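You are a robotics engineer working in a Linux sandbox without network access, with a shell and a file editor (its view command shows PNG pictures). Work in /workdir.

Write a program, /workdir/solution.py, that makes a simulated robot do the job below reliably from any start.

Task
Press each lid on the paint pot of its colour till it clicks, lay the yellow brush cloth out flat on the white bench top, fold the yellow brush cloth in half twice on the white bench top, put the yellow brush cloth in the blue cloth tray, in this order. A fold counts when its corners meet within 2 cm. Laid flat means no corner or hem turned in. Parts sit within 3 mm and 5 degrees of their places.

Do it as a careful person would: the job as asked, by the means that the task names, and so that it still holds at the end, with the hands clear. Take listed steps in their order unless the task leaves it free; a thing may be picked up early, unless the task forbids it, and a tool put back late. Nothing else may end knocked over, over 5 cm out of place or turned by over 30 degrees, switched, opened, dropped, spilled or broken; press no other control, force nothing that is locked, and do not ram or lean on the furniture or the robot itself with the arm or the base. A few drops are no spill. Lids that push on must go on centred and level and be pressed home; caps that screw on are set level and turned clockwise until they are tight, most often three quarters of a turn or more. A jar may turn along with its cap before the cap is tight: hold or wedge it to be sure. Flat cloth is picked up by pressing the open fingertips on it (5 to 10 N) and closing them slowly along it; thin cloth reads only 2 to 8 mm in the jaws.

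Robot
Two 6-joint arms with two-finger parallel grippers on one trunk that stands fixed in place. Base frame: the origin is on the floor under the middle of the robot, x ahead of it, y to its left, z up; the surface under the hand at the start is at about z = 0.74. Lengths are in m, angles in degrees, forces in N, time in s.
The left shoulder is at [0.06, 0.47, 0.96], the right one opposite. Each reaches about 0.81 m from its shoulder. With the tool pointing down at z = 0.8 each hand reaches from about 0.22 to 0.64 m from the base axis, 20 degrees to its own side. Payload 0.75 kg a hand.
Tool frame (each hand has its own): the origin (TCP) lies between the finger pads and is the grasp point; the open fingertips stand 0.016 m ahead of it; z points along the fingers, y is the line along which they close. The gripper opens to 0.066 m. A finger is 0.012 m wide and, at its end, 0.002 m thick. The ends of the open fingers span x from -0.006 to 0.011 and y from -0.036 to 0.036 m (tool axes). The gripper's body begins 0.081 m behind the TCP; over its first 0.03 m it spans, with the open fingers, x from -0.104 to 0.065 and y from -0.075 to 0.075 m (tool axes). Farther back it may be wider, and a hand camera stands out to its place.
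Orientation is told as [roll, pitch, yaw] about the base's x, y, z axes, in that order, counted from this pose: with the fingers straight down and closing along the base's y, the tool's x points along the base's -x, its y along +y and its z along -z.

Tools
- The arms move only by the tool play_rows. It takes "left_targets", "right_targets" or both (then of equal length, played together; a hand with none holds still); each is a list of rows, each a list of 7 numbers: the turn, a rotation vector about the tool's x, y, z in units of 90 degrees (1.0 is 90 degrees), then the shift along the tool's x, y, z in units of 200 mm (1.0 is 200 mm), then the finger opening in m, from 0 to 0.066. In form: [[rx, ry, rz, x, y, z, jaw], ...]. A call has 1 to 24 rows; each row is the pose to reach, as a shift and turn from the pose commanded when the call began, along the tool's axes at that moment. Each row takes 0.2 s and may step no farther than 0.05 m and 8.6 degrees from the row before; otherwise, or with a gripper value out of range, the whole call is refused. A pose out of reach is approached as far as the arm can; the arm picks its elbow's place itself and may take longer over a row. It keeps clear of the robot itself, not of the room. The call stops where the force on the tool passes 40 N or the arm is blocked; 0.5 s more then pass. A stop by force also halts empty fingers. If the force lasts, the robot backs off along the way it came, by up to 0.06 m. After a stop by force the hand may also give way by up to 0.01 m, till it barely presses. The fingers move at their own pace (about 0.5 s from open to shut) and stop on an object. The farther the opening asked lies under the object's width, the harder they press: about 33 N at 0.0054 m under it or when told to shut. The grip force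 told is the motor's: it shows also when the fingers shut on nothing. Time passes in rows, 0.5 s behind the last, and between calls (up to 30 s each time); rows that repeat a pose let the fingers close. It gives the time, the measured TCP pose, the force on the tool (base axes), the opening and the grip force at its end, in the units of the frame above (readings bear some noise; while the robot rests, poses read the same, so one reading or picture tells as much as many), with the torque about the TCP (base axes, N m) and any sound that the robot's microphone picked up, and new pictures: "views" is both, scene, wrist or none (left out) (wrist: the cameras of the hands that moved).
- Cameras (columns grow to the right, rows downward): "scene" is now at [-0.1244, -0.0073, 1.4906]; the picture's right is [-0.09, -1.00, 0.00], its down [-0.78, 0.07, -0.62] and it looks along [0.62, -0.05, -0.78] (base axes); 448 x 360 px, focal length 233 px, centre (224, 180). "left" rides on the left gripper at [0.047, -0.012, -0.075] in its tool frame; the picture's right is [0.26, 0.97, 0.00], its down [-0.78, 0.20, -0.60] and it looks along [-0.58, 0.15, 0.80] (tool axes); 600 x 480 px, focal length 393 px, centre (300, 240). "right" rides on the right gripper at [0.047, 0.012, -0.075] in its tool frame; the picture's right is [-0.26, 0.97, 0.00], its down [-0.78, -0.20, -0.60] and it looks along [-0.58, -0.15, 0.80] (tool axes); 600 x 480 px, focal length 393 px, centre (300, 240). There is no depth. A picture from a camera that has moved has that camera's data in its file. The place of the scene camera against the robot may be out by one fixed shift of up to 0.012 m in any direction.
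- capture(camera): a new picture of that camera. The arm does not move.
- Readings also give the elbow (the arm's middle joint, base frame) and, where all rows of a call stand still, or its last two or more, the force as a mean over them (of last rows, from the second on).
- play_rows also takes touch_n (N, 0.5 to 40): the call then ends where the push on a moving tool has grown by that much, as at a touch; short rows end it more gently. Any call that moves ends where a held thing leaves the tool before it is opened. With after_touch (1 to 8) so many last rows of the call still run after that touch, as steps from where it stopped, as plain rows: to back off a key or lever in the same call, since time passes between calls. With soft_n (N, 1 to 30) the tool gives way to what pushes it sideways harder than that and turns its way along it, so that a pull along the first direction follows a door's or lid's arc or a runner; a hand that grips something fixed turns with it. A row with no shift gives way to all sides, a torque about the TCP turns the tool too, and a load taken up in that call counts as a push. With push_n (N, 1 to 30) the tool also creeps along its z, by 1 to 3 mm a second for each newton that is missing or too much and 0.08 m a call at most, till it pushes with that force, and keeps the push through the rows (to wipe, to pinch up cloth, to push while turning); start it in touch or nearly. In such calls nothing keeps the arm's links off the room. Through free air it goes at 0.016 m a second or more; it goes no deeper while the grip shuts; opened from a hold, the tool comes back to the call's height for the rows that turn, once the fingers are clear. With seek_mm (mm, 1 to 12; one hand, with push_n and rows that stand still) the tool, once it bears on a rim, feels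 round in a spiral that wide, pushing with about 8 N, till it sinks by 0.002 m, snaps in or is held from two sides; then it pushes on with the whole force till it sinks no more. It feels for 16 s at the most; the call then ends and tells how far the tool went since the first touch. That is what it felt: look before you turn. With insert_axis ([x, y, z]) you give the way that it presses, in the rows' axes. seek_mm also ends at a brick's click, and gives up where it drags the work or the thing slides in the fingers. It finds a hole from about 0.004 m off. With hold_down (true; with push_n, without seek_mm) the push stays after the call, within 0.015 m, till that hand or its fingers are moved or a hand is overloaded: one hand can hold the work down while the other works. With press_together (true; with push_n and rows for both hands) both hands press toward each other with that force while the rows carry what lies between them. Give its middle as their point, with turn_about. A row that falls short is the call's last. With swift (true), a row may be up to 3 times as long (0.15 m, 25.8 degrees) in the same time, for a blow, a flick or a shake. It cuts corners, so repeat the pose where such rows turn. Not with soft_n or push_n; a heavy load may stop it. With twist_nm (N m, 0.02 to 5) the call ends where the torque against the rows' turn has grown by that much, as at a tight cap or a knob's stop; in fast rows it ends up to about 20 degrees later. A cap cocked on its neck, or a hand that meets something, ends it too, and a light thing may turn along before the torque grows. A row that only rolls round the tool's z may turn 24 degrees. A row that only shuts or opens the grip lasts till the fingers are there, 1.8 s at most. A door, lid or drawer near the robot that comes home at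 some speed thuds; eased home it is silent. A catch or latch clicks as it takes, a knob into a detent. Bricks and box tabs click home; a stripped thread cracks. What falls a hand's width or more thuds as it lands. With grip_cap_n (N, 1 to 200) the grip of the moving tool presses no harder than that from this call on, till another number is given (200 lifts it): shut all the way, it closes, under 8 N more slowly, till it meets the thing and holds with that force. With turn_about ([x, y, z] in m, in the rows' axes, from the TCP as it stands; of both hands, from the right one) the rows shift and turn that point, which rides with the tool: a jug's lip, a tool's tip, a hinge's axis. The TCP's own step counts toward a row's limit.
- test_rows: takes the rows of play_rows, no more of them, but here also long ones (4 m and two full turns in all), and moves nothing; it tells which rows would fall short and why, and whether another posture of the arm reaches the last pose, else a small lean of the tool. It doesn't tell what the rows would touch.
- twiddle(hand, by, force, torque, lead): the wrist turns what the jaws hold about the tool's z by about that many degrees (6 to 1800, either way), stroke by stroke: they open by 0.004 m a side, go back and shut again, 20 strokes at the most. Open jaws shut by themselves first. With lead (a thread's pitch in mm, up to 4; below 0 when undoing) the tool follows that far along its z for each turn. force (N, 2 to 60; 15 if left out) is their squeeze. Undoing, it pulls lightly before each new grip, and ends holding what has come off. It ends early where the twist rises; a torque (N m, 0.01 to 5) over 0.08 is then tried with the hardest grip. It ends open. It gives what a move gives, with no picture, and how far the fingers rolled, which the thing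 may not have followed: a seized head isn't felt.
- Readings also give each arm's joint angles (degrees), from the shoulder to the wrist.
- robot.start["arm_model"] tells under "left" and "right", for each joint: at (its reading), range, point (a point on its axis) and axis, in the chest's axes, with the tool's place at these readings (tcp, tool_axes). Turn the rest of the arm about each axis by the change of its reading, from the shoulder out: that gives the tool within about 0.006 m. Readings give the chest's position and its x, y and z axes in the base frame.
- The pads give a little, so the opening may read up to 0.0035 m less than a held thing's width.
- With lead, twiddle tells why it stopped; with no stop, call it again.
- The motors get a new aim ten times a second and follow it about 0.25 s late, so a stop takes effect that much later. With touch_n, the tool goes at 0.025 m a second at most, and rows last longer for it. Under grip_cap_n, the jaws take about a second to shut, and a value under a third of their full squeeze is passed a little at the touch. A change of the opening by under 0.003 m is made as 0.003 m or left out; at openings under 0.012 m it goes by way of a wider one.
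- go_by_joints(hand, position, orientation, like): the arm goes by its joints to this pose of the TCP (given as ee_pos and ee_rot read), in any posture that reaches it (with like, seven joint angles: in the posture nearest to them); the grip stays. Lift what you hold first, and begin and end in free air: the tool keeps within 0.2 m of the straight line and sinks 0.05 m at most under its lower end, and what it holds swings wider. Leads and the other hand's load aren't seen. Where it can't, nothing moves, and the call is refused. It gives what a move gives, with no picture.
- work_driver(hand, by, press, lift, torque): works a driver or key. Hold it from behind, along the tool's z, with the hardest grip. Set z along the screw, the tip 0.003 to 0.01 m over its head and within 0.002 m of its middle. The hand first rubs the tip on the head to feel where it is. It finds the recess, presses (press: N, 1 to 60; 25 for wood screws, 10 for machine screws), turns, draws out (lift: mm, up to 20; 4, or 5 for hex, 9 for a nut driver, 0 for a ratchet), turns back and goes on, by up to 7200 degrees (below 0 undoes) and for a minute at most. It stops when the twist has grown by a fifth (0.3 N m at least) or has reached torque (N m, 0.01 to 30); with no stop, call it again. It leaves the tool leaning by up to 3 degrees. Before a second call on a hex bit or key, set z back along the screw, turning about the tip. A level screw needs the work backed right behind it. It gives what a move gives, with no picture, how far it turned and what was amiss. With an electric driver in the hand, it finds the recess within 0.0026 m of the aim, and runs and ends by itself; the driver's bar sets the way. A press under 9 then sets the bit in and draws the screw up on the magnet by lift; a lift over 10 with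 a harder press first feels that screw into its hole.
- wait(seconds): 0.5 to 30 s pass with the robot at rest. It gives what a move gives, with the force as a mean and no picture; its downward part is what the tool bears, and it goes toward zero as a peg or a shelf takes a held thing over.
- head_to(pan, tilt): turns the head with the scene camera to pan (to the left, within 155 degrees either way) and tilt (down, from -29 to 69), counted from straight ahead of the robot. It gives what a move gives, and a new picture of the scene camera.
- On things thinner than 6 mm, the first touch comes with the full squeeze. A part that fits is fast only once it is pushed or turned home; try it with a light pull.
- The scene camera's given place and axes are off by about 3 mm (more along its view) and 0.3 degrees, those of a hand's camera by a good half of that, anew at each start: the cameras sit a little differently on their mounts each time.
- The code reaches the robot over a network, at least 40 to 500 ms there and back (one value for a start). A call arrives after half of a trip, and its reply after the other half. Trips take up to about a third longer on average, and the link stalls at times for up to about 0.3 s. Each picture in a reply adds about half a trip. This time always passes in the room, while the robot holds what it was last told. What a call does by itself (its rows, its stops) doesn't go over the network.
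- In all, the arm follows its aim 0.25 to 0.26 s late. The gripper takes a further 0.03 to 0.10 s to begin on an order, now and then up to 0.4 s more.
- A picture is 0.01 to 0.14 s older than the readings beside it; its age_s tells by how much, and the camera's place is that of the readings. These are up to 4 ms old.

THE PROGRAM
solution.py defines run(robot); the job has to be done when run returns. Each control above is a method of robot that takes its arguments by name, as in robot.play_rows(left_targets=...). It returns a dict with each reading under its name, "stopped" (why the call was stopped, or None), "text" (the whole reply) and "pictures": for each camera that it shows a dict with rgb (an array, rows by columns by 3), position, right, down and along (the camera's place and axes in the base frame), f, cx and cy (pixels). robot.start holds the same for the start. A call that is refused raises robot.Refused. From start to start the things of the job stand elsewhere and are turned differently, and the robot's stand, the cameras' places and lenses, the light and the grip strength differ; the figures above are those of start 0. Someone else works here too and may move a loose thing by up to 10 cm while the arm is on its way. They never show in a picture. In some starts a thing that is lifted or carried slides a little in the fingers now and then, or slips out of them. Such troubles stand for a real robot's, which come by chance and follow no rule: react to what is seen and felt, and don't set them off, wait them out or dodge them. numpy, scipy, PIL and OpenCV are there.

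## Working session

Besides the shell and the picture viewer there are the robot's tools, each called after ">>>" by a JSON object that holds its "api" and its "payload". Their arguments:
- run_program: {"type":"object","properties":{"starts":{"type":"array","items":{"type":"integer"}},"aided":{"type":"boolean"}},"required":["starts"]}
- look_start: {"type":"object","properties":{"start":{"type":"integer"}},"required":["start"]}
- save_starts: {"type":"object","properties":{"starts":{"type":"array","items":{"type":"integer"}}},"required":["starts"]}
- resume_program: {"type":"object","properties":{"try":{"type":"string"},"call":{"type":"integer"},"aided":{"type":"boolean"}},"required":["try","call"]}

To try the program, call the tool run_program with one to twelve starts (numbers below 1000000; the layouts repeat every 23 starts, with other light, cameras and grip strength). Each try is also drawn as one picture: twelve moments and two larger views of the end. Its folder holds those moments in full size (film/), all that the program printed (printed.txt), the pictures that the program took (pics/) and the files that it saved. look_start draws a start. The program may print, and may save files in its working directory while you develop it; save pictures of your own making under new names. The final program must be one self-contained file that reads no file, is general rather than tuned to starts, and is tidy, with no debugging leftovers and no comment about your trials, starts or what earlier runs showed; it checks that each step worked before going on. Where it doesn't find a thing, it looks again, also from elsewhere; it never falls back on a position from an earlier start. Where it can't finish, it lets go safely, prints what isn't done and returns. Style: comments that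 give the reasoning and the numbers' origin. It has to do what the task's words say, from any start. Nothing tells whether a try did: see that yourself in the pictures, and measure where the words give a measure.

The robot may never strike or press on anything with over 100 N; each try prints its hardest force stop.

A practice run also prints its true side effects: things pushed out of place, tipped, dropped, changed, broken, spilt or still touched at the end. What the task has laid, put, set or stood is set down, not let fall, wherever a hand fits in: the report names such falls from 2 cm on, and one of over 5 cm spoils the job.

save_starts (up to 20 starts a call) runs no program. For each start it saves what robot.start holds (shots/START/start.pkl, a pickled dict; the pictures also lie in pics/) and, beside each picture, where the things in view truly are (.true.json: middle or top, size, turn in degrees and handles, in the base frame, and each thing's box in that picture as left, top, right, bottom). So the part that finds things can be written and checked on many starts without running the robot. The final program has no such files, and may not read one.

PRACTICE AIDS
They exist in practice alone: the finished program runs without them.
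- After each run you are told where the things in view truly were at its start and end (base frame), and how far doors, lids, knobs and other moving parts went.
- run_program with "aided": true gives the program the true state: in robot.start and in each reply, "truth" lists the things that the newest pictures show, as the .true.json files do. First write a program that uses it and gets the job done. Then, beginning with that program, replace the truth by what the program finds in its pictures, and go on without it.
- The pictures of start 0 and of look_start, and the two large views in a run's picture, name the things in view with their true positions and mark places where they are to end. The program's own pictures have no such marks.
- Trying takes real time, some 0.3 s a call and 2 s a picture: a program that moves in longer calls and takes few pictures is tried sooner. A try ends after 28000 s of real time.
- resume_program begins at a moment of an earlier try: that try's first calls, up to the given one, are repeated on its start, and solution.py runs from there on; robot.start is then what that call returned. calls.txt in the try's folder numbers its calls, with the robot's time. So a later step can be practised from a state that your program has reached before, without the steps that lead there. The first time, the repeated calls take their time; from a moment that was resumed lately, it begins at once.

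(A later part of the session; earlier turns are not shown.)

```bash
cd /workdir && cat src/60_unfold.py
```

```text
# ---------------------------------------------------------------- from a heap to the corners of a short side

TAIL_LEVEL = 0.89                      # a level hand at this height clears the pots
HANG = np.array([0.45, -0.03, 1.37])   # both hands reach under this, and the cloth hangs free
DIAGONAL = 0.41                        # opposite corners hang 0.43 m or more apart, neighbours 0.39 at most


def corner_grips(arm, tip, inward):
    """The poses that close along a corner's diagonal, the outer finger on its very tip."""
    point = tip + (OPEN / 2 + 0.004) * inward
    outward = arm.outward(point)
    yaw = outward + wrap(bearing(inward) + 90 - outward, 180)
    return grips(arm, point, yaw + np.array([0, 15, -15, 30, -30]))


def pick_up(rig, outline, room, attempt):
    """Pinch the heap at one of its sharpest tips, which mostly are corners of the cloth, or else well
    inside it; later attempts try other places first. Returns the arm that holds it."""
    inner = outline.points[np.argsort(-outline.depth)[:2000:200]]
    places = outline.tips()[:2] + [(point - OPEN / 2 * way, way) for point in inner for way in (AHEAD, LEFT)]
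    for tip, inward in places[(0, 0, 2, 1)[attempt % 4]:]:
        for arm in rig.arms if tip[1] > 0.03 else rig.arms[::-1]:
            pose = next(corner_grips(arm, tip, inward), None)
            if pose and room.is_clear(pose[0] + np.outer(np.linspace(-0.035, 0.035, 5), pose[1][:, 1])):
                park(rig, rig.other(arm))
                pinch(rig, {arm: pose})
                still_held(arm)
                return arm
    raise Setback("the cloth is out of reach")


def lowest_ray(picture):
    """The ray to the lowest point of the hanging cloth, or None if that is hidden."""
    pixels = np.argwhere(largest(cloth_pixels(picture)[0]))[:, ::-1]
    if len(pixels) < 300:
        return None
    rays = unit(picture.rays(pixels))
    lowest = rays[:, 2] < rays[:, 2].min() + 0.004
    u, v = pixels[lowest].mean(0).round().astype(int)
    if grow(np.pad(picture.hidden(), 1, constant_values=1), 5)[v + 1, u + 1]:
        return None
    return unit(rays[lowest].mean(0))


def tail_view(arm, tail, aside):
    """The pose from which the camera, under the fingers, is level with `tail`."""
    aside *= -arm.sign
    return tail - 0.19 * heading(arm.outward(tail) + aside), facing(arm, tail, 68, aside)


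def sight_tail(rig, arm):
    """The line from this hand's camera to the cloth's lowest point, if that shows."""
    picture = rig.look(arm)
    ray = lowest_ray(picture)
    return [] if ray is None else [(picture.position, ray)]


def meeting_point(lines, top):
    """Where the lines of sight meet; if they don't tell, straight under `top`."""
    if not lines:
        raise Setback("the hanging cloth isn't seen")
    across = [np.eye(3) - np.outer(ray, ray) for _, ray in lines] + [0.002 * np.diag([1, 1, 0])]
    through = [origin for origin, _ in lines] + [top]
    return np.linalg.solve(sum(across), sum(a @ p for a, p in zip(across, through)))


def hang(rig, arm, height):
    position = at_height(HANG, height)
    rig.go(arm, position, facing(arm, position), speed=0.2)
    still_held(arm)


def take_tail(rig, holder, aside, deeper):
    """With the other hand, grip the lowest point of the cloth that hangs from `holder`.
    Returns how far that is from the holder's fingertips."""
    arm = rig.other(holder)
    lines = sight_tail(rig, arm)
    while not lines and holder.position[2] > 1.15:   # a short tail hangs above the picture
        hang(rig, holder, holder.position[2] - 0.13)
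        lines = sight_tail(rig, arm)
    tail = meeting_point(lines, holder.position)
    hang(rig, holder, min(HANG[2], holder.position[2] + TAIL_LEVEL - tail[2]))
    tail[2] = TAIL_LEVEL
    lines = []
    for angle in (0, aside) if aside else (28, 0):
        rig.go(arm, *tail_view(arm, tail, angle))
        lines += sight_tail(rig, arm)
    tail = meeting_point(lines, holder.position)
    length = norm(tail - holder.position)
    if tail[2] < TAIL_LEVEL - 0.04:
        raise Setback("the cloth hangs too low")
    # Fingers that come from the side push the cloth away, so it is lowered in between them.
    way = heading(arm.outward(tail) - arm.sign * aside)
    under = tail - 0.022 * UP + (0.028 + deeper / 2) * way
    rig.move({arm: [Way(under - 0.12 * way, facing(arm, tail, 80, -arm.sign * aside), OPEN), Way(under)]})
    rig.shift(holder, -(0.044 + deeper) * UP, speed=0.1)
    rig.go(arm, jaw=0.0)
    return length


def side_by_side(rig, holder, length, lane):
    """Bring up the hand that has just taken the tail, with slack in the cloth."""
    arm, half = rig.other(holder), np.clip(0.35 * length, 0.045, 0.105)
    places = {hand: np.array([HANG[0], lane + hand.sign * half, 1.03]) for hand in rig.arms}
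    rig.move({arm: [Way(places[arm])], holder: [Way(places[holder] + half * UP, facing(holder, places[holder]))]}, 0.2)
    return places


def hand_over(rig, holder, length, lane):
    """Leave the cloth to the hand that has taken its tail."""
    arm = rig.other(holder)
    places = side_by_side(rig, holder, length, lane)
    if length > 0.27:
        # Cloth that falls on the pots snags there, so it is let go of high up, if it is
        # long enough for the other hand to turn its fingers down first.
        rig.swing(arm, places[arm] + 0.12 * UP, facing(arm, places[arm], 20))
        rig.move({hand: [Way(places[hand] + 0.3 * UP, facing(hand, places[hand]))] for hand in rig.arms}, 0.2)
    still_held(arm)
    rig.go(holder, jaw=OPEN)
    rig.go(holder, [0.36, 0.3 * holder.sign, 1.2], tool_axes(), speed=0.2)
    if length <= 0.27:
        rig.swing(arm, places[arm] + 0.15 * UP, facing(arm, places[arm], 20))
    hang(rig, arm, HANG[2])
    park(rig, holder)


def hold_diagonal(rig, holder, lane):
    """From a hold anywhere on the cloth to two opposite corners: the lowest point of a hanging
    cloth is a corner, and the lowest under a corner is the opposite one. Returns their distance."""
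    rig.rise(holder, 1.0)
    hang(rig, holder, HANG[2])
    # The first hold may be on an edge, from which the cloth hangs almost as long as from a corner.
    for enough in (DIAGONAL + 0.03, DIAGONAL, DIAGONAL, DIAGONAL):
        arm = rig.other(holder)
        view = tail_view(arm, at_height(HANG, TAIL_LEVEL + 0.025), 0)
        rig.swing(arm, *view)   # the wrist has to bend the other way, which it can only by its joints
        rig.wait()
        for aside, deeper in ((0, 0.0), (40, 0.008), (-30, 0.008), (0, 0.02)):
            length = take_tail(rig, holder, aside, deeper)
            if holding(arm, 0.0006):
                break
            rig.move({arm: [Way(jaw=OPEN), Way(*tail_view(arm, arm.aimed[0] + 0.04 * UP, aside)), Way(*view)]})
            rig.shift(holder, 0.05 * UP)
        else:
            raise Setback("the hanging corner escapes the fingers")
        if length > enough:
            places = side_by_side(rig, holder, length, lane)
            rig.swing(arm, places[arm] + 0.12 * UP, facing(arm, places[arm], 20))
            still_held(*rig.arms)
            return length
        hand_over(rig, holder, length, lane)
        holder = arm
    raise Setback("no two opposite corners were found")


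def shake(rig, middle, apart, give):
    slack, taut = (middle, abreast(rig, apart - give, 25)), (middle, abreast(rig, apart, 25))
    lead(rig, taut)
    lead(rig, slack, taut, slack, taut, speed=0.7, swift=True)
    still_held(*rig.arms)


def lay_flaps(rig, length, lane):
    """The other two corners hang from the stretched diagonal as flaps. Trail them onto the bench.
    Returns the tip of the left one, which shares a short side with the left hand, and the way into it."""
    taut = abreast(rig, length)
    for _ in range(3):
        shake(rig, [0.4, lane, 1.06], length + 0.005, 0.2)
        lead(rig, ([0.28, lane, 1.01], taut), ([0.52, lane, 0.84], taut))
        still_held(*rig.arms)
        points = spots(largest(cloth_plan([rig.look()])[0]))
        # By the cloth's proportions it lies 0.085 m left of the middle and trails by 0.1 m or more.
        flap = points[(abs(points[:, 1] - lane - 0.085) < 0.055) & (points[:, 0] < 0.5)]
        if len(flap) > 500:
            return tip_of(flap, -AHEAD)
    raise Setback("the cloth's free corners don't hang down")


def hold_short_side(rig, length, lane):
    """From the diagonal to the two ends of a short side."""
    tip, inward = lay_flaps(rig, length, lane)
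    arm = rig.right
    # The corner that is let go of goes away from the flap, so as not to fall on it.
    rig.shift(arm, 0.06 * AHEAD + 0.06 * LEFT - 0.02 * UP)
    lift_off(rig, arm, jaw=OPEN)
    rig.go(rig.left, axes=side_on(rig.left, 35))
    for _ in range(3):
        position, axes = first(corner_grips(arm, tip, inward))
        rig.travel(arm, position - 0.15 * axes[:, 2] + 0.05 * axes[:, 0], axes, OVER_ALL, OPEN)
        points = spots(cloth_plan([rig.look(arm)])[0])
        points = points[norm(points - tip) < 0.08]
        if len(points) < 100:
            raise Setback("a corner isn't where it was")
        tip, inward = tip_of(points, -inward)
        pinch(rig, {arm: first(corner_grips(arm, tip, inward))})
        if holding(arm, 0.0006):
            break
    still_held(*rig.arms)
```

```bash
cd /workdir && cat src/70_flat.py src/80_fold.py src/90_run.py
```

```text
# ---------------------------------------------------------------- laying the cloth flat

BENCH_EDGE = 0.21   # x of the bench's front edge
NEAR_EDGE = 0.26    # where the cloth's near edge is laid


def lay_out(rig, lane, apart):
    """Lift the held short side till the cloth hangs free, shake down what lies over it,
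    lay the cloth from far to near, and let go of it at the bench's edge."""
    lead(rig, ([0.4, lane, 0.98], abreast(rig, apart - 0.04, 20)), speed=0.2)
    shake(rig, [0.4, lane, 1.2], apart, 0.11)
    stance = abreast(rig, apart)
    lay(rig, stance, [0.675, lane], [0.27, lane], LONG - 0.05)
    lead(rig, ([0.225, lane, BENCH_Z + 0.02], turned(stance, turn(np.radians(28) * LEFT))), speed=0.08)
    lift_off(rig, *rig.arms, jaw=OPEN)


def take_near_end(rig, outline):
    """Pinch the hem at both near corners, the outer finger just on the cloth. Returns the hands' distance."""
    along = unit(outline.corner(-1, 1) - outline.corner(-1, -1))
    inward = np.cross(along, UP)
    points = {arm: outline.corner(-1, arm.sign) + (OPEN / 2 + 0.003) * inward - arm.sign * 0.014 * along
              for arm in rig.arms}
    deeper = max(0.0, ROBOT_FRONT + 0.078 - min(point[0] for point in points.values()))
    pinch(rig, {arm: grip_along(arm, points[arm] + deeper * inward, inward) for arm in rig.arms})
    still_held(*rig.arms)
    return norm(rig.left.aimed[0] - rig.right.aimed[0])


def across_at(outline, x):
    """For each side, points of the cloth at this x, from its edge to its middle."""
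    ys = outline.points[(abs(outline.points[:, 0] - x) < PLAN.step) & (outline.depth > 0.02), 1]
    if not len(ys):
        raise Setback("the cloth doesn't reach the bench's edge")
    return {1: np.linspace([x, ys.max(), 0], [x, ys.mean() + 0.06, 0], 4),
            -1: np.linspace([x, ys.min(), 0], [x, ys.mean() - 0.06, 0], 4)}


def hang_over_edge(rig, outline, room):
    """Slide the near end over the bench's edge, where it hangs out straight. Two thirds of the
    cloth's length stay on top and hold it there. Returns how far it was moved."""
    far = min(outline.corner(1, side)[0] for side in (1, -1))
    total = max(far - (BENCH_EDGE + 2 / 3 * LONG), 0.0)
    count, moved = int(np.ceil(total / 0.1)), 0.0
    for _ in range(count):   # a longer piece would ruck up ahead of the fingers
        step = total / count
        points = across_at(outline, BENCH_EDGE + 0.02 + step + moved)
        drag(rig, {arm: stroke(arm, room, [(point - moved * AHEAD, point - (moved + step) * AHEAD)
                                           for point in points[arm.sign]]) for arm in rig.arms})
        moved += step
    return moved


def draw_back(rig, outline, room, moved):
    """Draw the cloth by its far corners to its place in the lane."""
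    tips, lane = {side: outline.corner(1, side) - moved * AHEAD for side in (1, -1)}, room.lane
    along = unit(tips[1] - tips[-1])
    half = min(norm(tips[1] - tips[-1]), SHORT) / 2 + 0.003
    drag(rig, {arm: stroke(arm, room, [(tips[arm.sign] + back * np.cross(UP, along) - arm.sign * inset * along,
                                        np.array([NEAR_EDGE + LONG - back, lane + arm.sign * (half - inset), 0]))
                                       for inset in (0.025, 0.05, 0.08) for back in (0.03, 0.045, 0.06, 0.08, 0.1)])
               for arm in rig.arms})


def is_ready(outline, lane):
    """Whether it lies flat, and in its place in the lane."""
    off = outline.points.mean(0)[:2] - [NEAR_EDGE + LONG / 2, lane]
    room_for_hands = min(outline.corner(-1, side)[0] for side in (1, -1)) > ROBOT_FRONT + 0.058
    return outline.is_flat() and abs(outline.yaw) < 8 and norm(off) < 0.035 and room_for_hands


def spread(rig, room, attempt):
    """One go at laying the cloth flat from however it lies. Returns its outline.

    Laid down by a short side, the trailing end comes out straight and the held end rumpled;
    that one is then straightened over the bench's edge. If only the near end is good, the
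    cloth is taken by it and laid again. Every fourth attempt begins afresh in any case."""
    lane = room.lane
    outline = look_at_cloth(rig, lane)
    for lays in range(4):
        go_on = lays > 0 or attempt % 4 < 3
        if outline.is_flat() and not is_ready(outline, lane):
            draw_back(rig, outline, room, 0.0)
            outline = look_at_cloth(rig, lane)
        if go_on and is_ready(outline, lane):
            return outline
        if go_on and lays < 3 and outline.clean_end(-1) and outline.share > 0.6:
            lay_out(rig, lane, take_near_end(rig, outline))
        elif lays == 0:
            hold_short_side(rig, hold_diagonal(rig, pick_up(rig, outline, room, attempt), lane), lane)
            lay_out(rig, lane, SHORT - 0.06)   # the corners are held 3 cm in from their tips
        else:
            break
        outline = look_at_cloth(rig, lane)
        for least in (0.5, 0.7):   # a second time only if most of it lies open
            if outline.share > least:
                draw_back(rig, outline, room, hang_over_edge(rig, outline, room))
                outline = look_at_cloth(rig, lane)
            if outline.clean_end(-1):
                break
    raise Setback("the cloth doesn't lie flat")


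# ---------------------------------------------------------------- folding, and into the tray

FOLD_EDGE = 0.28   # x of the first fold: both hands reach the packet there
PIN = 0.052
EDGE_FORCE = 12.0
SHORT_OF = 0.005
SWEEP = 0.035
INSET = 0.016


def take_edge(rig, edges, layers, least_lean=None):
    """At each of {arm: (point of an edge, way into the cloth)} one fingertip pins the cloth, and the other
    comes down outside it and shoves the edge up against the first. That takes all layers, and a known length."""
    holds, thickness = {}, 0.002 * (layers - 1)   # the wrist gives by one layer's
    for arm, (point, inward) in edges.items():
        options = {"leans": range(least_lean[arm], 45, 5)} if least_lean else {}
        position, axes = grip_along(arm, point + (PIN - OPEN / 2) * inward, inward, **options)
        holds[arm] = position + thickness / 2 * UP, turn(thickness / OPEN * np.cross(inward, UP)) @ axes
    pinch(rig, holds, EDGE_FORCE, toward={arm: inward for arm, (_, inward) in edges.items()})
    still_held(*edges)


def between(arm, first, second, share):
    """The axes this share of the way from those of one pose to those of another."""
    numbers = (1 - share) * arm.as_numbers(*first, 0, 0) + share * arm.as_numbers(*second, 0, 0)
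    return turn(numbers[3:6]) @ turn(numbers[6] * UP) @ FINGERS_DOWN


def lay_edge(rig, places, way, path):
    """Carry the held edge along `way` till it will fall on {arm: (point, axes)}, by a path of
    (share of the way, height)."""
    ways = {}
    for arm, (point, axes) in places.items():
        point = point - (PIN + SHORT_OF) * way
        axes = arm.leaned_to_reach(point + (OPEN / 2 + SWEEP) * way, axes)
        if axes is None:
            raise Setback("the cloth is out of reach")
        start, end = arm.aimed, (on_bench(point, axes), axes)
        ways[arm] = [Way(at_height(start[0] + share * (end[0] - start[0]), end[0][2] + height),
                         between(arm, start, end, share)) for share, height in path]
    rig.move(ways, speed=0.08)
    rig.settle(*places, within=0.002)
    still_held(*places)


def open_ahead(rig, arms, way):
    rig.move({arm: [Way(arm.aimed[0] + OPEN / 2 * arm.aimed[1][:, 1] * np.sign(arm.aimed[1][:, 1] @ way), jaw=OPEN)]
              for arm in arms}, speed=0.06)


def sweep(rig, arms, way):
    rig.move({arm: [Way(arm.aimed[0] + SWEEP * way), Way(arm.aimed[0] + SWEEP * way + 0.07 * UP)] for arm in arms}, speed=0.05)


def let_fall_open(rig, arms, way):
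    """Let go of a carried edge. Its curl lies on top; the finger behind it stands still while the
    jaws open, and then rolls it out."""
    open_ahead(rig, arms, way)
    sweep(rig, arms, way)


def corners_ahead(rig, way, ends):
    """The corners that still lie on the bench, seen from the hands that hold the others.
    `ends` gives each hand's side."""
    rig.wait()
    mask, _ = cloth_plan([rig.look(arm) for arm in rig.arms])
    outline = Outline(mask & ((PLAN.everywhere() - rig.left.position) @ way > 0.01))
    return {arm: Corner(outline, unit(way + end)).point for arm, end in ends.items()}


def fold_across(rig, outline, lane):
    """The first fold, which halves the long sides. Returns the new outline."""
    along = unit(outline.corner(-1, 1) - outline.corner(-1, -1))
    take_edge(rig, {arm: (outline.corner(-1, arm.sign) - arm.sign * INSET * along, np.cross(along, UP))
                    for arm in rig.arms}, 1)
    # Lifting the hem this high draws the far one in to where the packet is to end.
    stance = abreast(rig, norm(rig.left.aimed[0] - rig.right.aimed[0]), 10)
    lead(rig, *(([FOLD_EDGE + ahead, lane, BENCH_Z + height], stance)
                for ahead, height in ((0.0, 0.08), (-0.02, 0.215), (0.03, 0.16), (0.07, 0.135))), speed=0.08)
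    corners = corners_ahead(rig, AHEAD, {arm: arm.sign * LEFT for arm in rig.arms})
    along = unit(corners[rig.left] - corners[rig.right])
    way = np.cross(along, UP)
    square = turn(np.radians(bearing(way)) * UP)
    lay_edge(rig, {arm: (corners[arm] - arm.sign * INSET * along, square @ stance[arm][1]) for arm in rig.arms},
             way, [(0.35, 0.11), (0.7, 0.07), (0.95, 0.03), (1, 0.007)])
    let_fall_open(rig, rig.arms, way)
    return look_at_cloth(rig, lane)


def fold_along(rig, outline, room):
    """The second fold, from left to right. Returns the new outline."""
    ends = {rig.left: 1, rig.right: -1}   # the left hand takes the corners, the right one the end of the first fold
    insets = {rig.left: INSET, rig.right: INSET + 0.004}
    leans = {rig.left: 0, rig.right: 15}   # which keeps the hands apart
    along = unit(outline.corner(1, 1) - outline.corner(-1, 1))
    take_edge(rig, {arm: (outline.corner(end, 1) - end * insets[arm] * along, np.cross(along, UP))
                    for arm, end in ends.items()}, 2, leans)
    # Lifting draws the right end in till the left hand can reach it.
    apart, x = norm(rig.left.aimed[0] - rig.right.aimed[0]), (rig.left.aimed[0] + rig.right.aimed[0])[0] / 2
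    stance = {arm: (end * apart / 2 * AHEAD, tool_axes(0, leans[arm])) for arm, end in ends.items()}
    fold = min(room.left - 0.012, 0.09)
    lead(rig, *(([x, fold + aside, BENCH_Z + height], stance)
                for aside, height in ((-0.02, 0.08), (0.0, 0.145), (-0.02, 0.105), (-0.045, 0.088))), speed=0.06)
    corners = corners_ahead(rig, -LEFT, {arm: end * AHEAD for arm, end in ends.items()})
    along = unit(corners[rig.left] - corners[rig.right])
    way = np.cross(along, UP)
    places = {rig.left: corners[rig.left] - INSET * along, rig.right: corners[rig.left] - (INSET + apart) * along}
    lay_edge(rig, {arm: (places[arm], tool_axes(bearing(along), leans[arm], bearing(along))) for arm in rig.arms},
             way, [(0.5, 0.065), (0.9, 0.035), (1, 0.011)])
    let_fall_open(rig, rig.arms, way)
    rig.move({arm: [Way(at_height(arm.aimed[0] + arm.sign * 0.15 * LEFT, 0.9))] for arm in rig.arms})
    return look_at_cloth(rig, room.lane)


def towing(way, lean):
    """Axes for drawing a fold along `way`: closing along it, the fingers leaning back to the cloth."""
    return tool_axes(bearing(way) + 90, lean, bearing(-way))


def put_in_tray(rig, outline, room):
    """Take the packet by the side with the first fold, where all its layers are joined, lift it, and lay it
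    along the tray."""
    arm, tray = rig.right, room.tray
    park(rig, rig.left)
    edge, far = outline.chord(outline.points.mean(0), outline.ahead, 0.06)
    take_edge(rig, {arm: (edge + 0.004 * outline.ahead, outline.ahead)}, 4)
    length, start, axes = norm(far - edge) - PIN, *arm.aimed
    rig.move({arm: [Way(start + ahead * outline.ahead + height * UP) for ahead, height in
                    ((0.02, 0.06), (0.06, 0.12), (0.1, length + 0.05))]}, speed=0.08)
    way = np.cross(UP, tray.rightward)
    stance = {arm: (np.zeros(3), tool_axes(bearing(way) + 90))}
    end = tray.middle + (PIN - norm(far - edge) / 2) * way
    lay(rig, stance, end + length * way, end, length, TRAY_FLOOR)
    lead(rig, (at_height(end, TRAY_FLOOR + 0.012), stance), speed=0.06)
    open_ahead(rig, [arm], -way)
    lift_off(rig, arm, jaw=OPEN)
    room.tray = Tray(rig)
    packet = Outline(cloth_plan(room.tray.pictures, TRAY_FLOOR + 0.006)[0])
    if room.tray.inside(packet.border).min() < 0 or abs(packet.share / outline.share - 1) > 0.2:
        raise Setback("the cloth doesn't lie folded in the tray")


# ---------------------------------------------------------------- the job

STEPS = ("lids pressed on the pots", "cloth laid flat", "cloth folded twice", "cloth put in the tray")
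TIME_LIMIT = 3000   # s; one go at the cloth takes about 400


def do_cloth(rig, room, done):
    """Whatever goes wrong with the cloth, the remedy is to spread it out afresh."""
    for attempt in itertools.count():
        del done[1:]
        try:
            room.clear(rig)
            outline = spread(rig, room, attempt)
            done.append(STEPS[1])
            outline = fold_along(rig, fold_across(rig, outline, room.lane), room)
            done.append(STEPS[2])
            put_in_tray(rig, outline, room)
            return done.append(STEPS[3])
        except Setback:
            if rig.reply["t"] > TIME_LIMIT or attempt == 20:
                raise
            put_down(rig, room.lane)


def run(robot):
    rig, room, done = Rig(robot), None, []
    try:
        calibrate(rig)
        lids, pots, pictures = uncover_pots(rig)
        close_pots(rig, lids, pots)
        done.append(STEPS[0])
        room = Room(pots, board_edge(rig, pictures))
        do_cloth(rig, room, done)
    except (Setback, robot.Refused) as trouble:
        print(f"Not done: {', '.join(STEPS[len(done):])} ({trouble}).")
    put_down(rig, room.lane if room else 0.0)
    if room:
        try:
            room.restore(rig)
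        except (Setback, robot.Refused) as trouble:
            print(f"Not done: strip and tray slid back to their places ({trouble}).")
        put_down(rig, room.lane)
```

```bash
cd /workdir && cat src/50_see.py src/52_outline.py dev/xe.py dev/xf.py dev/x20.py dev/trace.py; cat dev/sm
```

```text
# ---------------------------------------------------------------- seeing the cloth and the room for it

PLAN = Grid(0.16, 0.86, -0.8, 0.6, 0.002)
CLOTH_LEVEL = BENCH_Z + 0.002


def is_wood(colours):
    """Blue lies 0.11 to 0.27 under red and green on the board and 0.03 at most on the bench;
    unlike on a green lid, red is about as strong as green."""
    red, green, blue = colours.transpose(2, 0, 1)
    return (np.minimum(red, green) - blue > 0.065 * (red + 0.03)) & (red > 0.9 * green)


def is_blue(colours):
    """Blue leads red by 0.25 of its own strength or more on the tray, and by 0.05 at most on the bench."""
    return colours[..., 2] - colours[..., 0] > 0.17 * (colours.max(-1) + 0.08)


def largest(mask):
    labels, count = ndimage.label(mask)
    return labels == 1 + np.bincount(labels.ravel())[1:].argmax() if count else mask


def cloth_pixels(picture):
    """Where a picture shows cloth, and where the black robot hides what is behind.
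    Red's lead over blue is 0.3 to 0.75 of it on the cloth, and about 0.2 on wood. Green lies
    0.66 to 1 of the way from blue to red on the cloth, 0.6 on wood and 0.5 on cork."""
    red, green, blue = blur(picture.tinted(), 1.0).transpose(2, 0, 1)
    hue = (green - blue) / np.maximum(red - blue, 0.01)
    cloth = (red - blue > 0.28 * (red + 0.05)) & (hue > 0.63) & (hue < 1.2) & (picture.hidden() < 0.5)
    cloth = shrink(grow(shrink(cloth, 1), 3), 2)
    dark = np.maximum(np.maximum(red, green), blue) < 0.2
    return cloth, (picture.hidden() > 0.5) | (grow(shrink(dark, 3), 6) & ~cloth)


def cloth_plan(pictures, level=CLOTH_LEVEL):
    """On the plan: where all the pictures that see a place show cloth, and what they see."""
    cloth, seen = np.ones(PLAN.shape, bool), np.zeros(PLAN.shape, bool)
    for picture in pictures:
        yellow, hidden = cloth_pixels(picture)
        shows = picture.from_above(~hidden, PLAN, level) > 0.99
        cloth &= ~shows | (picture.from_above(yellow, PLAN, level) > 0.5)
        seen |= shows
    return cloth & seen, seen


def spots(mask):
    return PLAN.points(np.argwhere(mask)[:, ::-1])


def way_in(points, tip):
    return unit(points[norm(points - tip) < 0.05].mean(0) - tip)


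def tip_of(points, direction):
    """The end of these points in a direction, and the way from there into the cloth."""
    reach = points @ direction
    tip = points[(reach > reach.max() - 0.002) & (norm(points - points[reach.argmax()]) < 0.02)].mean(0)
    return tip, way_in(points, tip)


def box_in(pictures, test, level, within):
    """Corners of the rectangle round the largest patch, between these two y, whose colour passes
    `test` in any of the pictures (glare may bleach it in the others); None if there is none."""
    places = PLAN.everywhere(level)
    mask = np.zeros(PLAN.shape, bool)
    for picture in pictures:
        cloth, hidden = cloth_pixels(picture)
        passes = test(blur(picture.balanced(), 1.0)) & ~hidden & ~grow(cloth, 4)
        mask |= (picture.from_above(passes, PLAN, level) > 0.5) & (unit(places - picture.position)[..., 2] < -0.45)
    mask &= (places[..., 1] > within[0]) & (places[..., 1] < within[1])
    patch = largest(grow(shrink(mask, 3), 3))   # drops fringes and thin paint marks
    if patch.sum() * PLAN.step ** 2 < 0.005:
        return None
    return PLAN.points(cv2.boxPoints(cv2.minAreaRect(np.argwhere(patch)[:, ::-1].astype(np.float32))))


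def has_size(corners, size, tolerance):
    return corners is not None and max(abs(np.sort(norm(np.diff(corners[:3], axis=0))) - size)) < tolerance


LONG, SHORT = 0.415, 0.294   # the cloth's sides, measured in pictures of it lying flat
AHEAD, LEFT = heading(0), heading(90)


class Corner:
    """A corner of the outline, from lines fitted to the two edges that meet in it."""

    def __init__(self, outline, outward):
        self.point = tip_of(outline.points, outward)[0] + 0.002 * outward
        self.clean = False
        away = outline.border - self.point
        near = (norm(away) > 0.012) & (norm(away) < 0.06)
        normals, offsets, rough = [], [], 0.0
        for side in (1, -1):
            points = outline.border[near & (side * np.cross(outward, away)[:, 2] > 0), :2]
            if len(points) < 8:
                return
            normal = np.linalg.svd(points - points.mean(0))[2][1]
            normals.append(normal * np.sign(normal @ outward[:2]))
            offsets.append((points @ normals[-1]).mean() + PLAN.step / 2)
            rough = max(rough, (points @ normal).std())
        meeting = at_height(np.linalg.lstsq(normals, offsets, rcond=0.1)[0], BENCH_Z)
        # A flat corner is square within 10 degrees, its edges are straight within 2 mm, and they meet
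        # within 9 mm of its tip; one that is turned in misses one of these by far.
        square = abs(normals[0] @ normals[1]) < np.sin(np.radians(16))
        self.clean = square and rough < 0.0028 and norm(meeting - self.point) < 0.012
        if self.clean:
            self.point = (self.point + meeting) / 2


class Outline:
    """The cloth as it lies, from above."""

    def __init__(self, mask):
        self.mask = ndimage.binary_fill_holes(largest(mask))
        self.points = spots(self.mask)
        if len(self.points) < 500:
            raise Setback("the cloth isn't seen")
        self.depth = ndimage.distance_transform_edt(self.mask)[self.mask] * PLAN.step   # of each point
        self.border = self.points[self.depth < 1.2 * PLAN.step]
        self.share = len(self.points) * PLAN.step ** 2 / (LONG * SHORT)   # of the cloth's whole area
        box = cv2.boxPoints(cv2.minAreaRect(self.points[:, :2].astype(np.float32)))
        self.yaw = wrap(bearing(box[1] - box[0]), 90)
        self.ahead, self.across = heading(self.yaw), heading(self.yaw + 90)
        self.size = np.array([np.ptp(self.points @ way) for way in (self.ahead, self.across)]) + PLAN.step
        # Keys are (end, side): near -1 or far 1, right -1 or left 1.
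        self.corners = {(end, side): Corner(self, unit(end * self.ahead + side * self.across))
                        for end in (-1, 1) for side in (1, -1)}

    def corner(self, end, side):
        return self.corners[end, side].point

    def widest(self):
        return self.points[self.depth.argmax()]

    def tips(self):
        """Its pointed places, sharpest first, each with the way into the cloth. Round a free
        corner a quarter of a circle is cloth, round the end of a fold a third or more."""
        circle = disc(0.024 / PLAN.step).astype(np.float32)
        share = np.where(self.mask, cv2.filter2D(self.mask.astype(np.float32), -1, circle / circle.sum()), 1)
        sharp = (share == ndimage.minimum_filter(share, 25)) & (share < 0.36)
        return [(tip, way_in(self.points, tip)) for tip in spots(sharp)[share[sharp].argsort()]]

    def chord(self, through, along, width=0.02):
        """The two ends of the cloth on a line, averaged over a band this wide."""
        offsets = self.points - through
        aside, ends = offsets @ np.cross(UP, along), []
        for line in np.arange(-width / 2, width / 2, 0.004) + 0.002:
            reach = offsets[abs(aside - line) < 0.002] @ along
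            if len(reach):
                ends.append([reach.min(), reach.max()])
        if not ends:
            raise Setback("the cloth is out of shape")
        return through + np.outer(np.mean(ends, axis=0), along)

    def clean_end(self, end):
        """Whether the near or far end is a whole short side with both its corners."""
        length = norm(self.corner(end, 1) - self.corner(end, -1))
        return self.corners[end, 1].clean and self.corners[end, -1].clean and abs(length - SHORT) < 0.022

    def is_flat(self):
        """A hem that is turned in by a finger's width already costs 4 % of the area."""
        whole = all(norm(self.corner(1, side) - self.corner(-1, side)) > LONG - 0.014 for side in (1, -1))
        return whole and self.clean_end(1) and self.clean_end(-1) and self.share > 0.97
def cloth(): return PX.truth['yellow brush cloth']
def own(): return np.array(cloth()['own_corners'])
def dists():
    o=own(); return (1000*np.array([norm(o[i]-o[j]) for i,j in((0,1),(1,2),(2,3),(3,0),(0,2),(1,3))])).round()
def tstate():
    try: return ['open',cloth()['lies_open'],'d',dists(),'top',cloth()['top_z']]
    except KeyError: return []
def peek(t,hands=()):
    old=PX.__dict__.get('tag',''); PX.tag=t
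    for a in hands: RIG[0].look(a)
    RIG[0].look(); PX.tag=old
def trect(t):
    c=np.array(t.get('centre',t.get('top'))); return np.array([c+i*heading(t['yaw'])*t['size'][0]/2+j*heading(t['yaw']+90)*t['size'][1]/2 for i,j in((1,1),(1,-1),(-1,-1),(-1,1))])
_lac=look_at_cloth
def look_at_cloth(rig,lane):
    old=PX.__dict__.get('tag',''); fr=traceback.extract_stack()[-2]; PX.tag=fr.name+':'+PX.__dict__.get('did',''); o=_lac(rig,lane)
    say('OUT',PX.tag,'share %.2f'%o.share,(o.size*1000).round(),'yaw %.0f'%o.yaw,''.join(str(int(c.clean)) for c in o.corners.values()),'FLAT' if o.is_flat() else '',*tstate()); PX.tag=old; PX.did=''; return o
_pinch=pinch
def pinch(rig,holds,force=7.0,**k):
    who=traceback.extract_stack()[-2].name
    _pinch(rig,holds,force,**k); say('PINCH',who,[round(a.width*1000,1) for a in holds])
_init_s=Setback.__init__
def _sb(s,*a):
    _init_s(s,*a); st=[f.name for f in traceback.extract_stack()[:-1] if f.name not in('g','run','main','<module>','call')]
    say('SETBACK',*a,'<'.join(st[::-1][:5]))
Setback.__init__=_sb
def did(names):
    for name in names.split():
        def wrapf(f,name=name):
            def g(*a,**k):
                r=f(*a,**k); PX.did=name; return r
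            return g
        globals()[name]=wrapf(globals()[name])
did('lay_out draw_back put_down')
_tt=take_tail
def take_tail(rig,holder,*a):
    PX.tag='tail'; r=_tt(rig,holder,*a); PX.tag=''; arm=rig.other(holder)
    try: d=[norm(own()-h.position).min() for h in(holder,)]
    except KeyError: d=''
    PX.tag='taken'; rig.look(arm); PX.tag=''
    say('TAIL',arm.side,a[0],'%.3f'%r,'w %.1f %.1f'%(holder.width*1000,arm.width*1000)); return r
_lay=lay
def lay(rig,stance,start,end,length,*a):
    say('LAY w',[round(a.width*1000,1) for a in stance]); return _lay(rig,stance,start,end,length,*a)
_tray=Tray.__init__
def _tray2(s,rig):
    old=PX.__dict__.get('tag',''); PX.tag='tray'; _tray(s,rig); PX.tag=old; t=PX.truth.get('cloth tray')
    say('TRAY',s.middle[:2],'left %.3f'%s.left_end,'yaw %.0f'%(bearing(s.rightward)+90),len(s.pictures),*(['true',t['top'][:2],'%.3f'%trect(t)[:,1].max(),wrap(t['yaw']-90,180)] if t else []),*tstate())
Tray.__init__=_tray2
trace('lay_flaps')
def truth_room(rig):
    rig.look(); st=PX.truth['paint pot strip']
    pots={c:Round(POT,np.array(st['centre'])+[0,0,.017]+k*.0595*heading(st['yaw'])) for c,k in zip(COLOURS,(-1.5,-.5,.5,1.5))}
    return Room(pots,trect(PX.truth['paint pot board'])[:,1].min())

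_go=Rig.go
def _go2(s,arm,*a,**k):
    if traceback.extract_stack()[-2].name=='take_tail' and k.get('jaw')==0.0: PX.tag='lowered'; s.look(arm)
    _go(s,arm,*a,**k)
Rig.go=_go2
TRAYS={0: [0.457, -0.447], 1: [0.461, -0.383], 2: [0.418, -0.507], 3: [0.431, -0.383], 4: [0.448, -0.339], 5: [0.449, -0.436], 6: [0.447, -0.472], 7: [0.453, -0.508], 8: [0.435, -0.346], 9: [0.421, -0.414], 10: [0.432, -0.369], 11: [0.461, -0.425], 12: [0.441, -0.393], 13: [0.452, -0.467], 14: [0.419, -0.444], 15: [0.428, -0.404], 16: [0.439, -0.505], 17: [0.418, -0.404], 18: [0.451, -0.487], 19: [0.448, -0.418], 20: [0.447, -0.302], 21: [0.454, -0.452], 22: [0.421, -0.439]}

def layout(): return min(TRAYS,key=lambda s:norm(np.array(TRAYS[s])-PX.truth['cloth tray']['top'][:2]))
F={}
def mm(v): return (np.asarray(v)*1000).round().astype(int)
def note(t,hands=()):
    """corner offsets, in mm along x, y and height"""
    peek(t,hands); o=own(); I=F['I']; z=mm(o[I,2]-BENCH_Z)
    if F['stage']==1: say('F1',t,'L',mm(o[I[0]]-o[I[1]])[:2],'R',mm(o[I[2]]-o[I[3]])[:2],'z',z,'far',mm(o[I[1]][:2]),mm(o[I[3]][:2]))
    else: say('F2',t,*[mm(o[I[k]]-o[I[3]])[:2] for k in range(3)],'z',z,'max',dists().max(),'at',mm(o[I[3]][:2]),'open',cloth()['lies_open'],'top',cloth()['top_z'])
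def begin_folds():
    peek('flat'); o=own(); c=o-o.mean(0)
    F['I']=[int(np.argmax(c@[e,s,0])) for e,s in((-1,1),(1,1),(-1,-1),(1,-1))]; F['stage']=1   # top L, bottom L, top R, bottom R
_te=take_edge
def take_edge(rig,edges,*a):
    o0=own(); _te(rig,edges,*a); peek('pinched',edges); o=own()[F['I']]
    for arm,(p,w) in edges.items():
        near=norm(o-arm.position)<.09
        say('EDGE',arm.side,'from tip (in,aside,up)',*[mm((c-arm.position)@np.array([w,np.cross(UP,w),UP]).T) for c in o[near]])
    say('   moved',*[mm(v)[:2] for v in (own()-o0)[F['I']]])
_ca=corners_ahead
def corners_ahead(rig,way,ends):
    PX.tag='ahead'; c=_ca(rig,way,ends); PX.tag=''; o=own()[F['I']]
    say('AHEAD',*[mm(v[:2]) for v in c.values()],'true',*[mm(v[:2]) for v in (o[[1,3]] if F['stage']==1 else o[2:])]); return c
def let_fall_open(rig,arms,way):
    note('held',arms); say('   tips',*[mm(a.position-BENCH_Z*UP) for a in arms]); open_ahead(rig,arms,way); note('opened',arms); sweep(rig,arms,way)
trace('')
did('fold_across fold_along')
def fold_single(rig,outline,room):
    arm=rig.right; park(rig,rig.left)
    r,l=outline.chord(outline.points.mean(0),outline.across,.06); way=outline.across
    take_edge(rig,{arm:(r,way)},2)
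    lay_edge(rig,{arm:(l,tool_axes(outline.yaw))},way,[(0.15,0.045),(0.35,0.08),(0.55,0.095),(0.75,0.08),(0.92,0.045),(1,0.011)])
    let_fall_open(rig,[arm],way)
    return look_at_cloth(rig,room.lane)
def tow(rig,outline,room,ahead):
    arm,tray=rig.right,room.tray; park(rig,rig.left); way=-outline.across
    edge=outline.chord(outline.points.mean(0)+ahead*outline.ahead,way,0.04)[1]
    take_edge(rig,{arm:(edge,-way)},4)
    start,end=at_height(arm.aimed[0],0),at_height(tray.middle+0.028*tray.rightward+ahead*np.cross(UP,tray.rightward),0); span=norm(end-start)
    points=[start,start+0.3*span*way,end-0.45*span*tray.rightward,end]; ways=[]
    for t in np.linspace(0,1,11)[1:]:
        place=np.array([(1-t)**3,3*t*(1-t)**2,3*t*t*(1-t),t**3])@points; course=np.array([(1-t)**2,2*t*(1-t),t*t])@np.diff(points,axis=0)
        ways.append(Way(at_height(place,np.interp(norm(end-place),[0,0.05],[TRAY_FLOOR+0.012,TRAY_RIM+0.03])),tool_axes(bearing(course)+90)))
    rig.move({arm:ways[:6]},speed=.06); note('towing'); rig.move({arm:ways[6:]},speed=0.06); note('towed')
    open_ahead(rig,[arm],tray.rightward); lift_off(rig,arm,jaw=OPEN); room.tray=Tray(rig)
def correct(rig,room,force):
    o=own()[F['I']]; strokes={}
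    for arm,t,b in((rig.left,o[0],o[1]),(rig.right,o[2],o[3])):
        e=at_height(b-t,0)
        if .008<norm(e)<.045 and t[2]<.755:
            p=t-.025*AHEAD-arm.sign*.025*LEFT; strokes[arm]=stroke(arm,room,[(p,p+e)])
    if strokes: say('CORRECT',[a.side for a in strokes],force); drag(rig,strokes,force); o=look_at_cloth(rig,room.lane); note('corrected'); return o
def main(robot):
    global PIN
    CAP[0]=2050
    rig=Rig(robot); quick_calibrate(rig); room=truth_room(rig); k=layout()
    PIN,second,third,force={0:(.052,2,'hang',3),1:(.04,2,'K',6),2:(.052,2,'K',3),5:(.052,1,'fold',6),6:(.04,2,'hang',3),9:(.052,2,'hang',6),11:(.04,1,'fold',3),
        12:(.052,2,'K',6),14:(.052,2,'hang',3),15:(.052,1,'fold',6),16:(.04,2,'hang',3),22:(.052,2,'K',6)}[k]
    say('VARIANT',k,PIN,second,third,force)
    for attempt in range(9):
        try:
            room.clear(rig); o=spread(rig,room,attempt); break
        except Setback: put_down(rig,room.lane)
    begin_folds()
    o=fold_across(rig,o,room.lane); note('folded')
    with suppress(Setback): o=correct(rig,room,force) or o
    F['stage']=2
    o=(fold_along if second==2 else fold_single)(rig,o,room); note('folded')
    try:
        if third=='hang': put_in_tray(rig,o,room)
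        else: tow(rig,o,room,.06 if third=='K' else 0)
    finally: note('in tray')
def short(r):
    if isinstance(r,Round): return '<%s top %s tilt %.0f s%.2f>'%('lid' if r.shape is LID else 'pot',fmt(r.top),r.tilt,r.score)
    if isinstance(r,dict): return '{'+' '.join('%s:%s'%(getattr(k,'side',k),short(v)) for k,v in r.items())+'}'
    if isinstance(r,(tuple,list)): return '('+' '.join(short(x) for x in r[:8])+')'
    if isinstance(r,np.ndarray) and r.size>12: return 'arr'
    if isinstance(r,Arm): return r.side
    if isinstance(r,Picture): return 'pic%d'%r.n
    s=fmt(r); return '.' if s.startswith('<') else s
def trace(names,args=False):
    for name in names.split():
        def wrapf(f,name=name):
            def g(*a,**k):
                old=PX.__dict__.get('tag',''); PX.tag=name
                if args: say(name+'<-',short(a[1:]))
                r=f(*a,**k); PX.tag=old; say(name,'->',short(r)); return r
            return g
        globals()[name]=wrapf(globals()[name])
def truth_line(*names):
    try:
        RIG[0].look(); say('TRUTH',*[(n,PX.truth[n]['centre'],PX.truth[n].get('tilt')) for n in names if n in PX.truth])
    except Exception as e: say('no truth',e)
#!/bin/bash
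# sm RUN starts... : short summaries
r=$1; shift; for s in "$@"; do echo "== $s"; grep -E "${RE:-OUT|etback|HUNG|Error}" /workdir/runs/${r}_start$s/log.txt | sed -E 's/\. / /g; s/\.\]/]/g; s/  +/ /g; s/^\[([0-9]+) ([0-9]+)\/[0-9]+\]/\1 \2s/; s/OUT //' | cut -c1-${N:-130}; done
```

```bash
cd /workdir && RE="TAIL|SETBACK|PINCH|OUT|LAY" N=120 dev/sm 028 0 2 16 | cut -c1-120
```

```text
== 0
17 19s spread: share 0.19 [192 163] yaw 9 0100 open 0.22 d [ 96 135 205 46 230 79] top 0.812
25 40s PINCH pick_up [2.2]
40 68s TAIL right 0 0.382 w 2.2 0.8
64 114s TAIL left 0 0.415 w 0.8 0.5
77 136s TAIL left 40 0.414 w 0.8 1.6
82 142s SETBACK it found no way there; nothing moved swing_to<swing_to<swing_to<swing<hold_diagonal
102 176s spread:put_down share 0.26 [156 304] yaw 0 0000 open 0.29 d [270 53 227 108 300 185] top 0.797
111 199s PINCH pick_up [3.2]
126 228s TAIL left 0 0.380 w 3.2 1.9
146 272s TAIL right 0 0.434 w 1.9 0.0
159 294s TAIL right 40 0.435 w 1.9 0.3
172 319s TAIL right -30 0.434 w 1.9 0.8
195 370s PINCH hold_short_side [1.9]
198 378s LAY w [1.9, 1.9]
212 405s spread:lay_out share 0.90 [395 299] yaw -2 1011 open 0.94 d [384 245 391 296 494 445] top 0.766
227 441s spread:draw_back share 0.97 [422 293] yaw 1 1011 open 1 d [413 285 414 292 508 500] top 0.748
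248 492s spread:draw_back share 0.97 [423 294] yaw 2 1011 open 1 d [415 287 414 286 509 499] top 0.75
248 492s SETBACK the cloth doesn't lie flat spread<_run_code<_run_module_as_main
265 514s spread:put_down share 0.97 [423 294] yaw 2 1011 open 1 d [415 287 414 286 509 499] top 0.75
272 536s PINCH pick_up [1.9]
287 565s TAIL left 0 0.255 w 2.2 0.0
300 588s TAIL left 40 0.254 w 2.2 1.6
307 598s SETBACK it found no way there; nothing moved swing_to<swing_to<swing_to<swing<hand_over
331 632s spread:put_down share 0.17 [206 153] yaw -8 0100 open 0.21 d [ 79 99 6 165 169 95] top 0.789
339 656s PINCH pick_up [4.9]
354 686s TAIL left 0 0.276 w 4.9 1.9
374 728s TAIL right 0 0.463 w 1.9 0.3
387 752s TAIL right 40 0.462 w 1.9 1.4
392 759s SETBACK it found no way there; nothing moved swing_to<swing_to<swing_to<swing<hold_diagonal
412 792s spread:put_down share 0.35 [189 292] yaw 3 0011 open 0.37 d [140 67 261 144 165 205] top 0.79
420 816s PINCH pick_up [3.8]
435 851s TAIL left 0 0.322 w 3.8 2.2
== 2
17 19s spread: share 0.21 [198 173] yaw 3 0000 open 0.23 d [101 122 190 86 222 102] top 0.809
26 43s PINCH pick_up [0]
26 43s SETBACK the cloth isn't in the fingers still_held<pick_up<spread<_run_code<_run_module_as_main
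43 64s spread:put_down share 0.26 [214 188] yaw 3 0100 open 0.27 d [116 134 203 97 244 120] top 0.809
50 89s PINCH pick_up [3.6]
66 120s TAIL left 0 0.437 w 2.0 0.0
79 142s TAIL left 40 0.426 w 2.0 1.6
84 148s SETBACK it found no way there; nothing moved swing_to<swing_to<swing_to<swing<hand_over
104 182s spread:put_down share 0.24 [286 162] yaw -20 0000 open 0.25 d [206 132 269 131 326 190] top 0.796
111 207s PINCH pick_up [4]
127 239s TAIL right 0 0.262 w 4.0 1.2
150 281s TAIL left 0 0.410 w 1.2 1.2
171 328s PINCH hold_short_side [2]
174 336s LAY w [1.2, 2]
188 362s spread:lay_out share 0.70 [386 288] yaw 0 0101 open 0.76 d [372 138 386 267 474 363] top 0.767
202 397s spread:draw_back share 0.83 [425 300] yaw 2 0111 open 0.85 d [408 144 413 284 503 404] top 0.763
221 444s spread:draw_back share 0.83 [420 305] yaw 6 0101 open 0.84 d [407 136 417 286 503 400] top 0.764
221 444s SETBACK the cloth doesn't lie flat spread<_run_code<_run_module_as_main
238 465s spread:put_down share 0.83 [421 304] yaw 6 0101 open 0.84 d [407 136 417 286 503 400] top 0.764
244 482s PINCH pick_up [2]
259 516s TAIL left 0 0.286 w 2.0 2.4
279 558s TAIL right 0 0.316 w 2.8 2.4
301 601s TAIL left 0 0.254 w 2.4 1.6
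320 637s TAIL right 0 0.432 w 1.6 1.6
340 686s PINCH hold_short_side [2.4]
343 694s LAY w [1.6, 2.4]
357 720s spread:lay_out share 0.90 [400 302] yaw -2 0101 open 0.94 d [383 284 358 263 496 421] top 0.754
375 760s spread:draw_back share 0.99 [423 300] yaw 3 1101 open 1 d [412 288 380 262 509 453] top 0.747
380 779s PINCH take_near_end [3.2, 2.4]
383 786s LAY w [3.2, 2.4]
397 813s spread:lay_out share 0.87 [369 300] yaw -1 1101 open 0.89 d [367 284 334 263 472 414] top 0.746
413 849s spread:draw_back share 0.99 [423 299] yaw 2 1101 open 1 d [414 292 380 259 508 455] top 0.75
419 872s PINCH take_near_end [3.6, 2.4]
422 880s LAY w [3.6, 2.4]
436 906s spread:lay_out share 0.88 [380 308] yaw -2 1101 open 0.88 d [368 277 328 264 465 411] top 0.769
450 940s spread:draw_back share 0.99 [422 300] yaw -1 1101 open 1 d [412 292 379 264 507 457] top 0.749
450 940s SETBACK the cloth doesn't lie flat spread<_run_code<_run_module_as_main
467 961s spread:put_down share 0.99 [421 300] yaw -2 1101 open 1 d [412 292 379 264 507 457] top 0.749
473 980s PINCH take_near_end [3.6, 2.4]
476 988s LAY w [3.6, 2.4]
== 16
17 20s spread: share 0.22 [205 169] yaw 10 0100 open 0.24 d [117 111 167 71 224 81] top 0.809
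23 41s PINCH pick_up [1.9]
38 72s TAIL left 0 0.443 w 1.9 1.5
55 117s PINCH hold_short_side [2.3]
58 125s LAY w [1.5, 2.3]
72 152s spread:lay_out share 0.89 [394 300] yaw -6 0111 open 0.93 d [358 245 396 293 498 421] top 0.749
87 189s spread:draw_back share 1.00 [436 298] yaw 1 1011 open 1 d [414 288 413 287 510 497] top 0.75
105 236s spread:draw_back share 0.99 [432 296] yaw -2 1011 open 1 d [415 288 414 283 510 496] top 0.752
105 236s SETBACK the cloth doesn't lie flat spread<_run_code<_run_module_as_main
122 258s spread:put_down share 0.99 [427 296] yaw -3 1011 open 1 d [415 288 414 283 510 496] top 0.752
128 284s PINCH pick_up [8.4]
143 314s TAIL left 0 0.441 w 2.7 1.9
162 361s PINCH hold_short_side [0]
171 380s PINCH hold_short_side [0]
180 400s PINCH hold_short_side [0]
180 400s SETBACK the cloth isn't in the fingers still_held<hold_short_side<spread<_run_code<_run_module_as_main
202 436s spread:put_down share 0.21 [277 135] yaw 3 1000 open 0.24 d [ 36 55 202 142 62 166] top 0.791
208 457s PINCH pick_up [2.7]
223 487s TAIL left 0 0.314 w 2.7 0.0
236 508s TAIL left 40 0.312 w 2.7 0.8
241 514s SETBACK it found no way there; nothing moved swing_to<swing_to<swing_to<swing<hand_over
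261 548s spread:put_down share 0.23 [155 327] yaw 7 0000 open 0.26 d [197 223 108 68 79 263] top 0.819
269 571s PINCH pick_up [1.1]
284 601s TAIL left 0 0.507 w 1.1 2.3
301 650s PINCH hold_short_side [2.7]
304 658s LAY w [2.3, 2.7]
318 685s spread:lay_out share 0.93 [414 305] yaw -1 1011 open 0.95 d [383 252 397 282 495 449] top 0.76
333 722s spread:draw_back share 1.00 [429 306] yaw -0 1111 FLAT open 1 d [406 286 406 277 507 481] top 0.753
338 742s PINCH take_edge [2.3, 2.3]
346 754s SETBACK stopped in row 12 (right hand): the arm was blocked; the commanded pose is now the measured one play<mo
```

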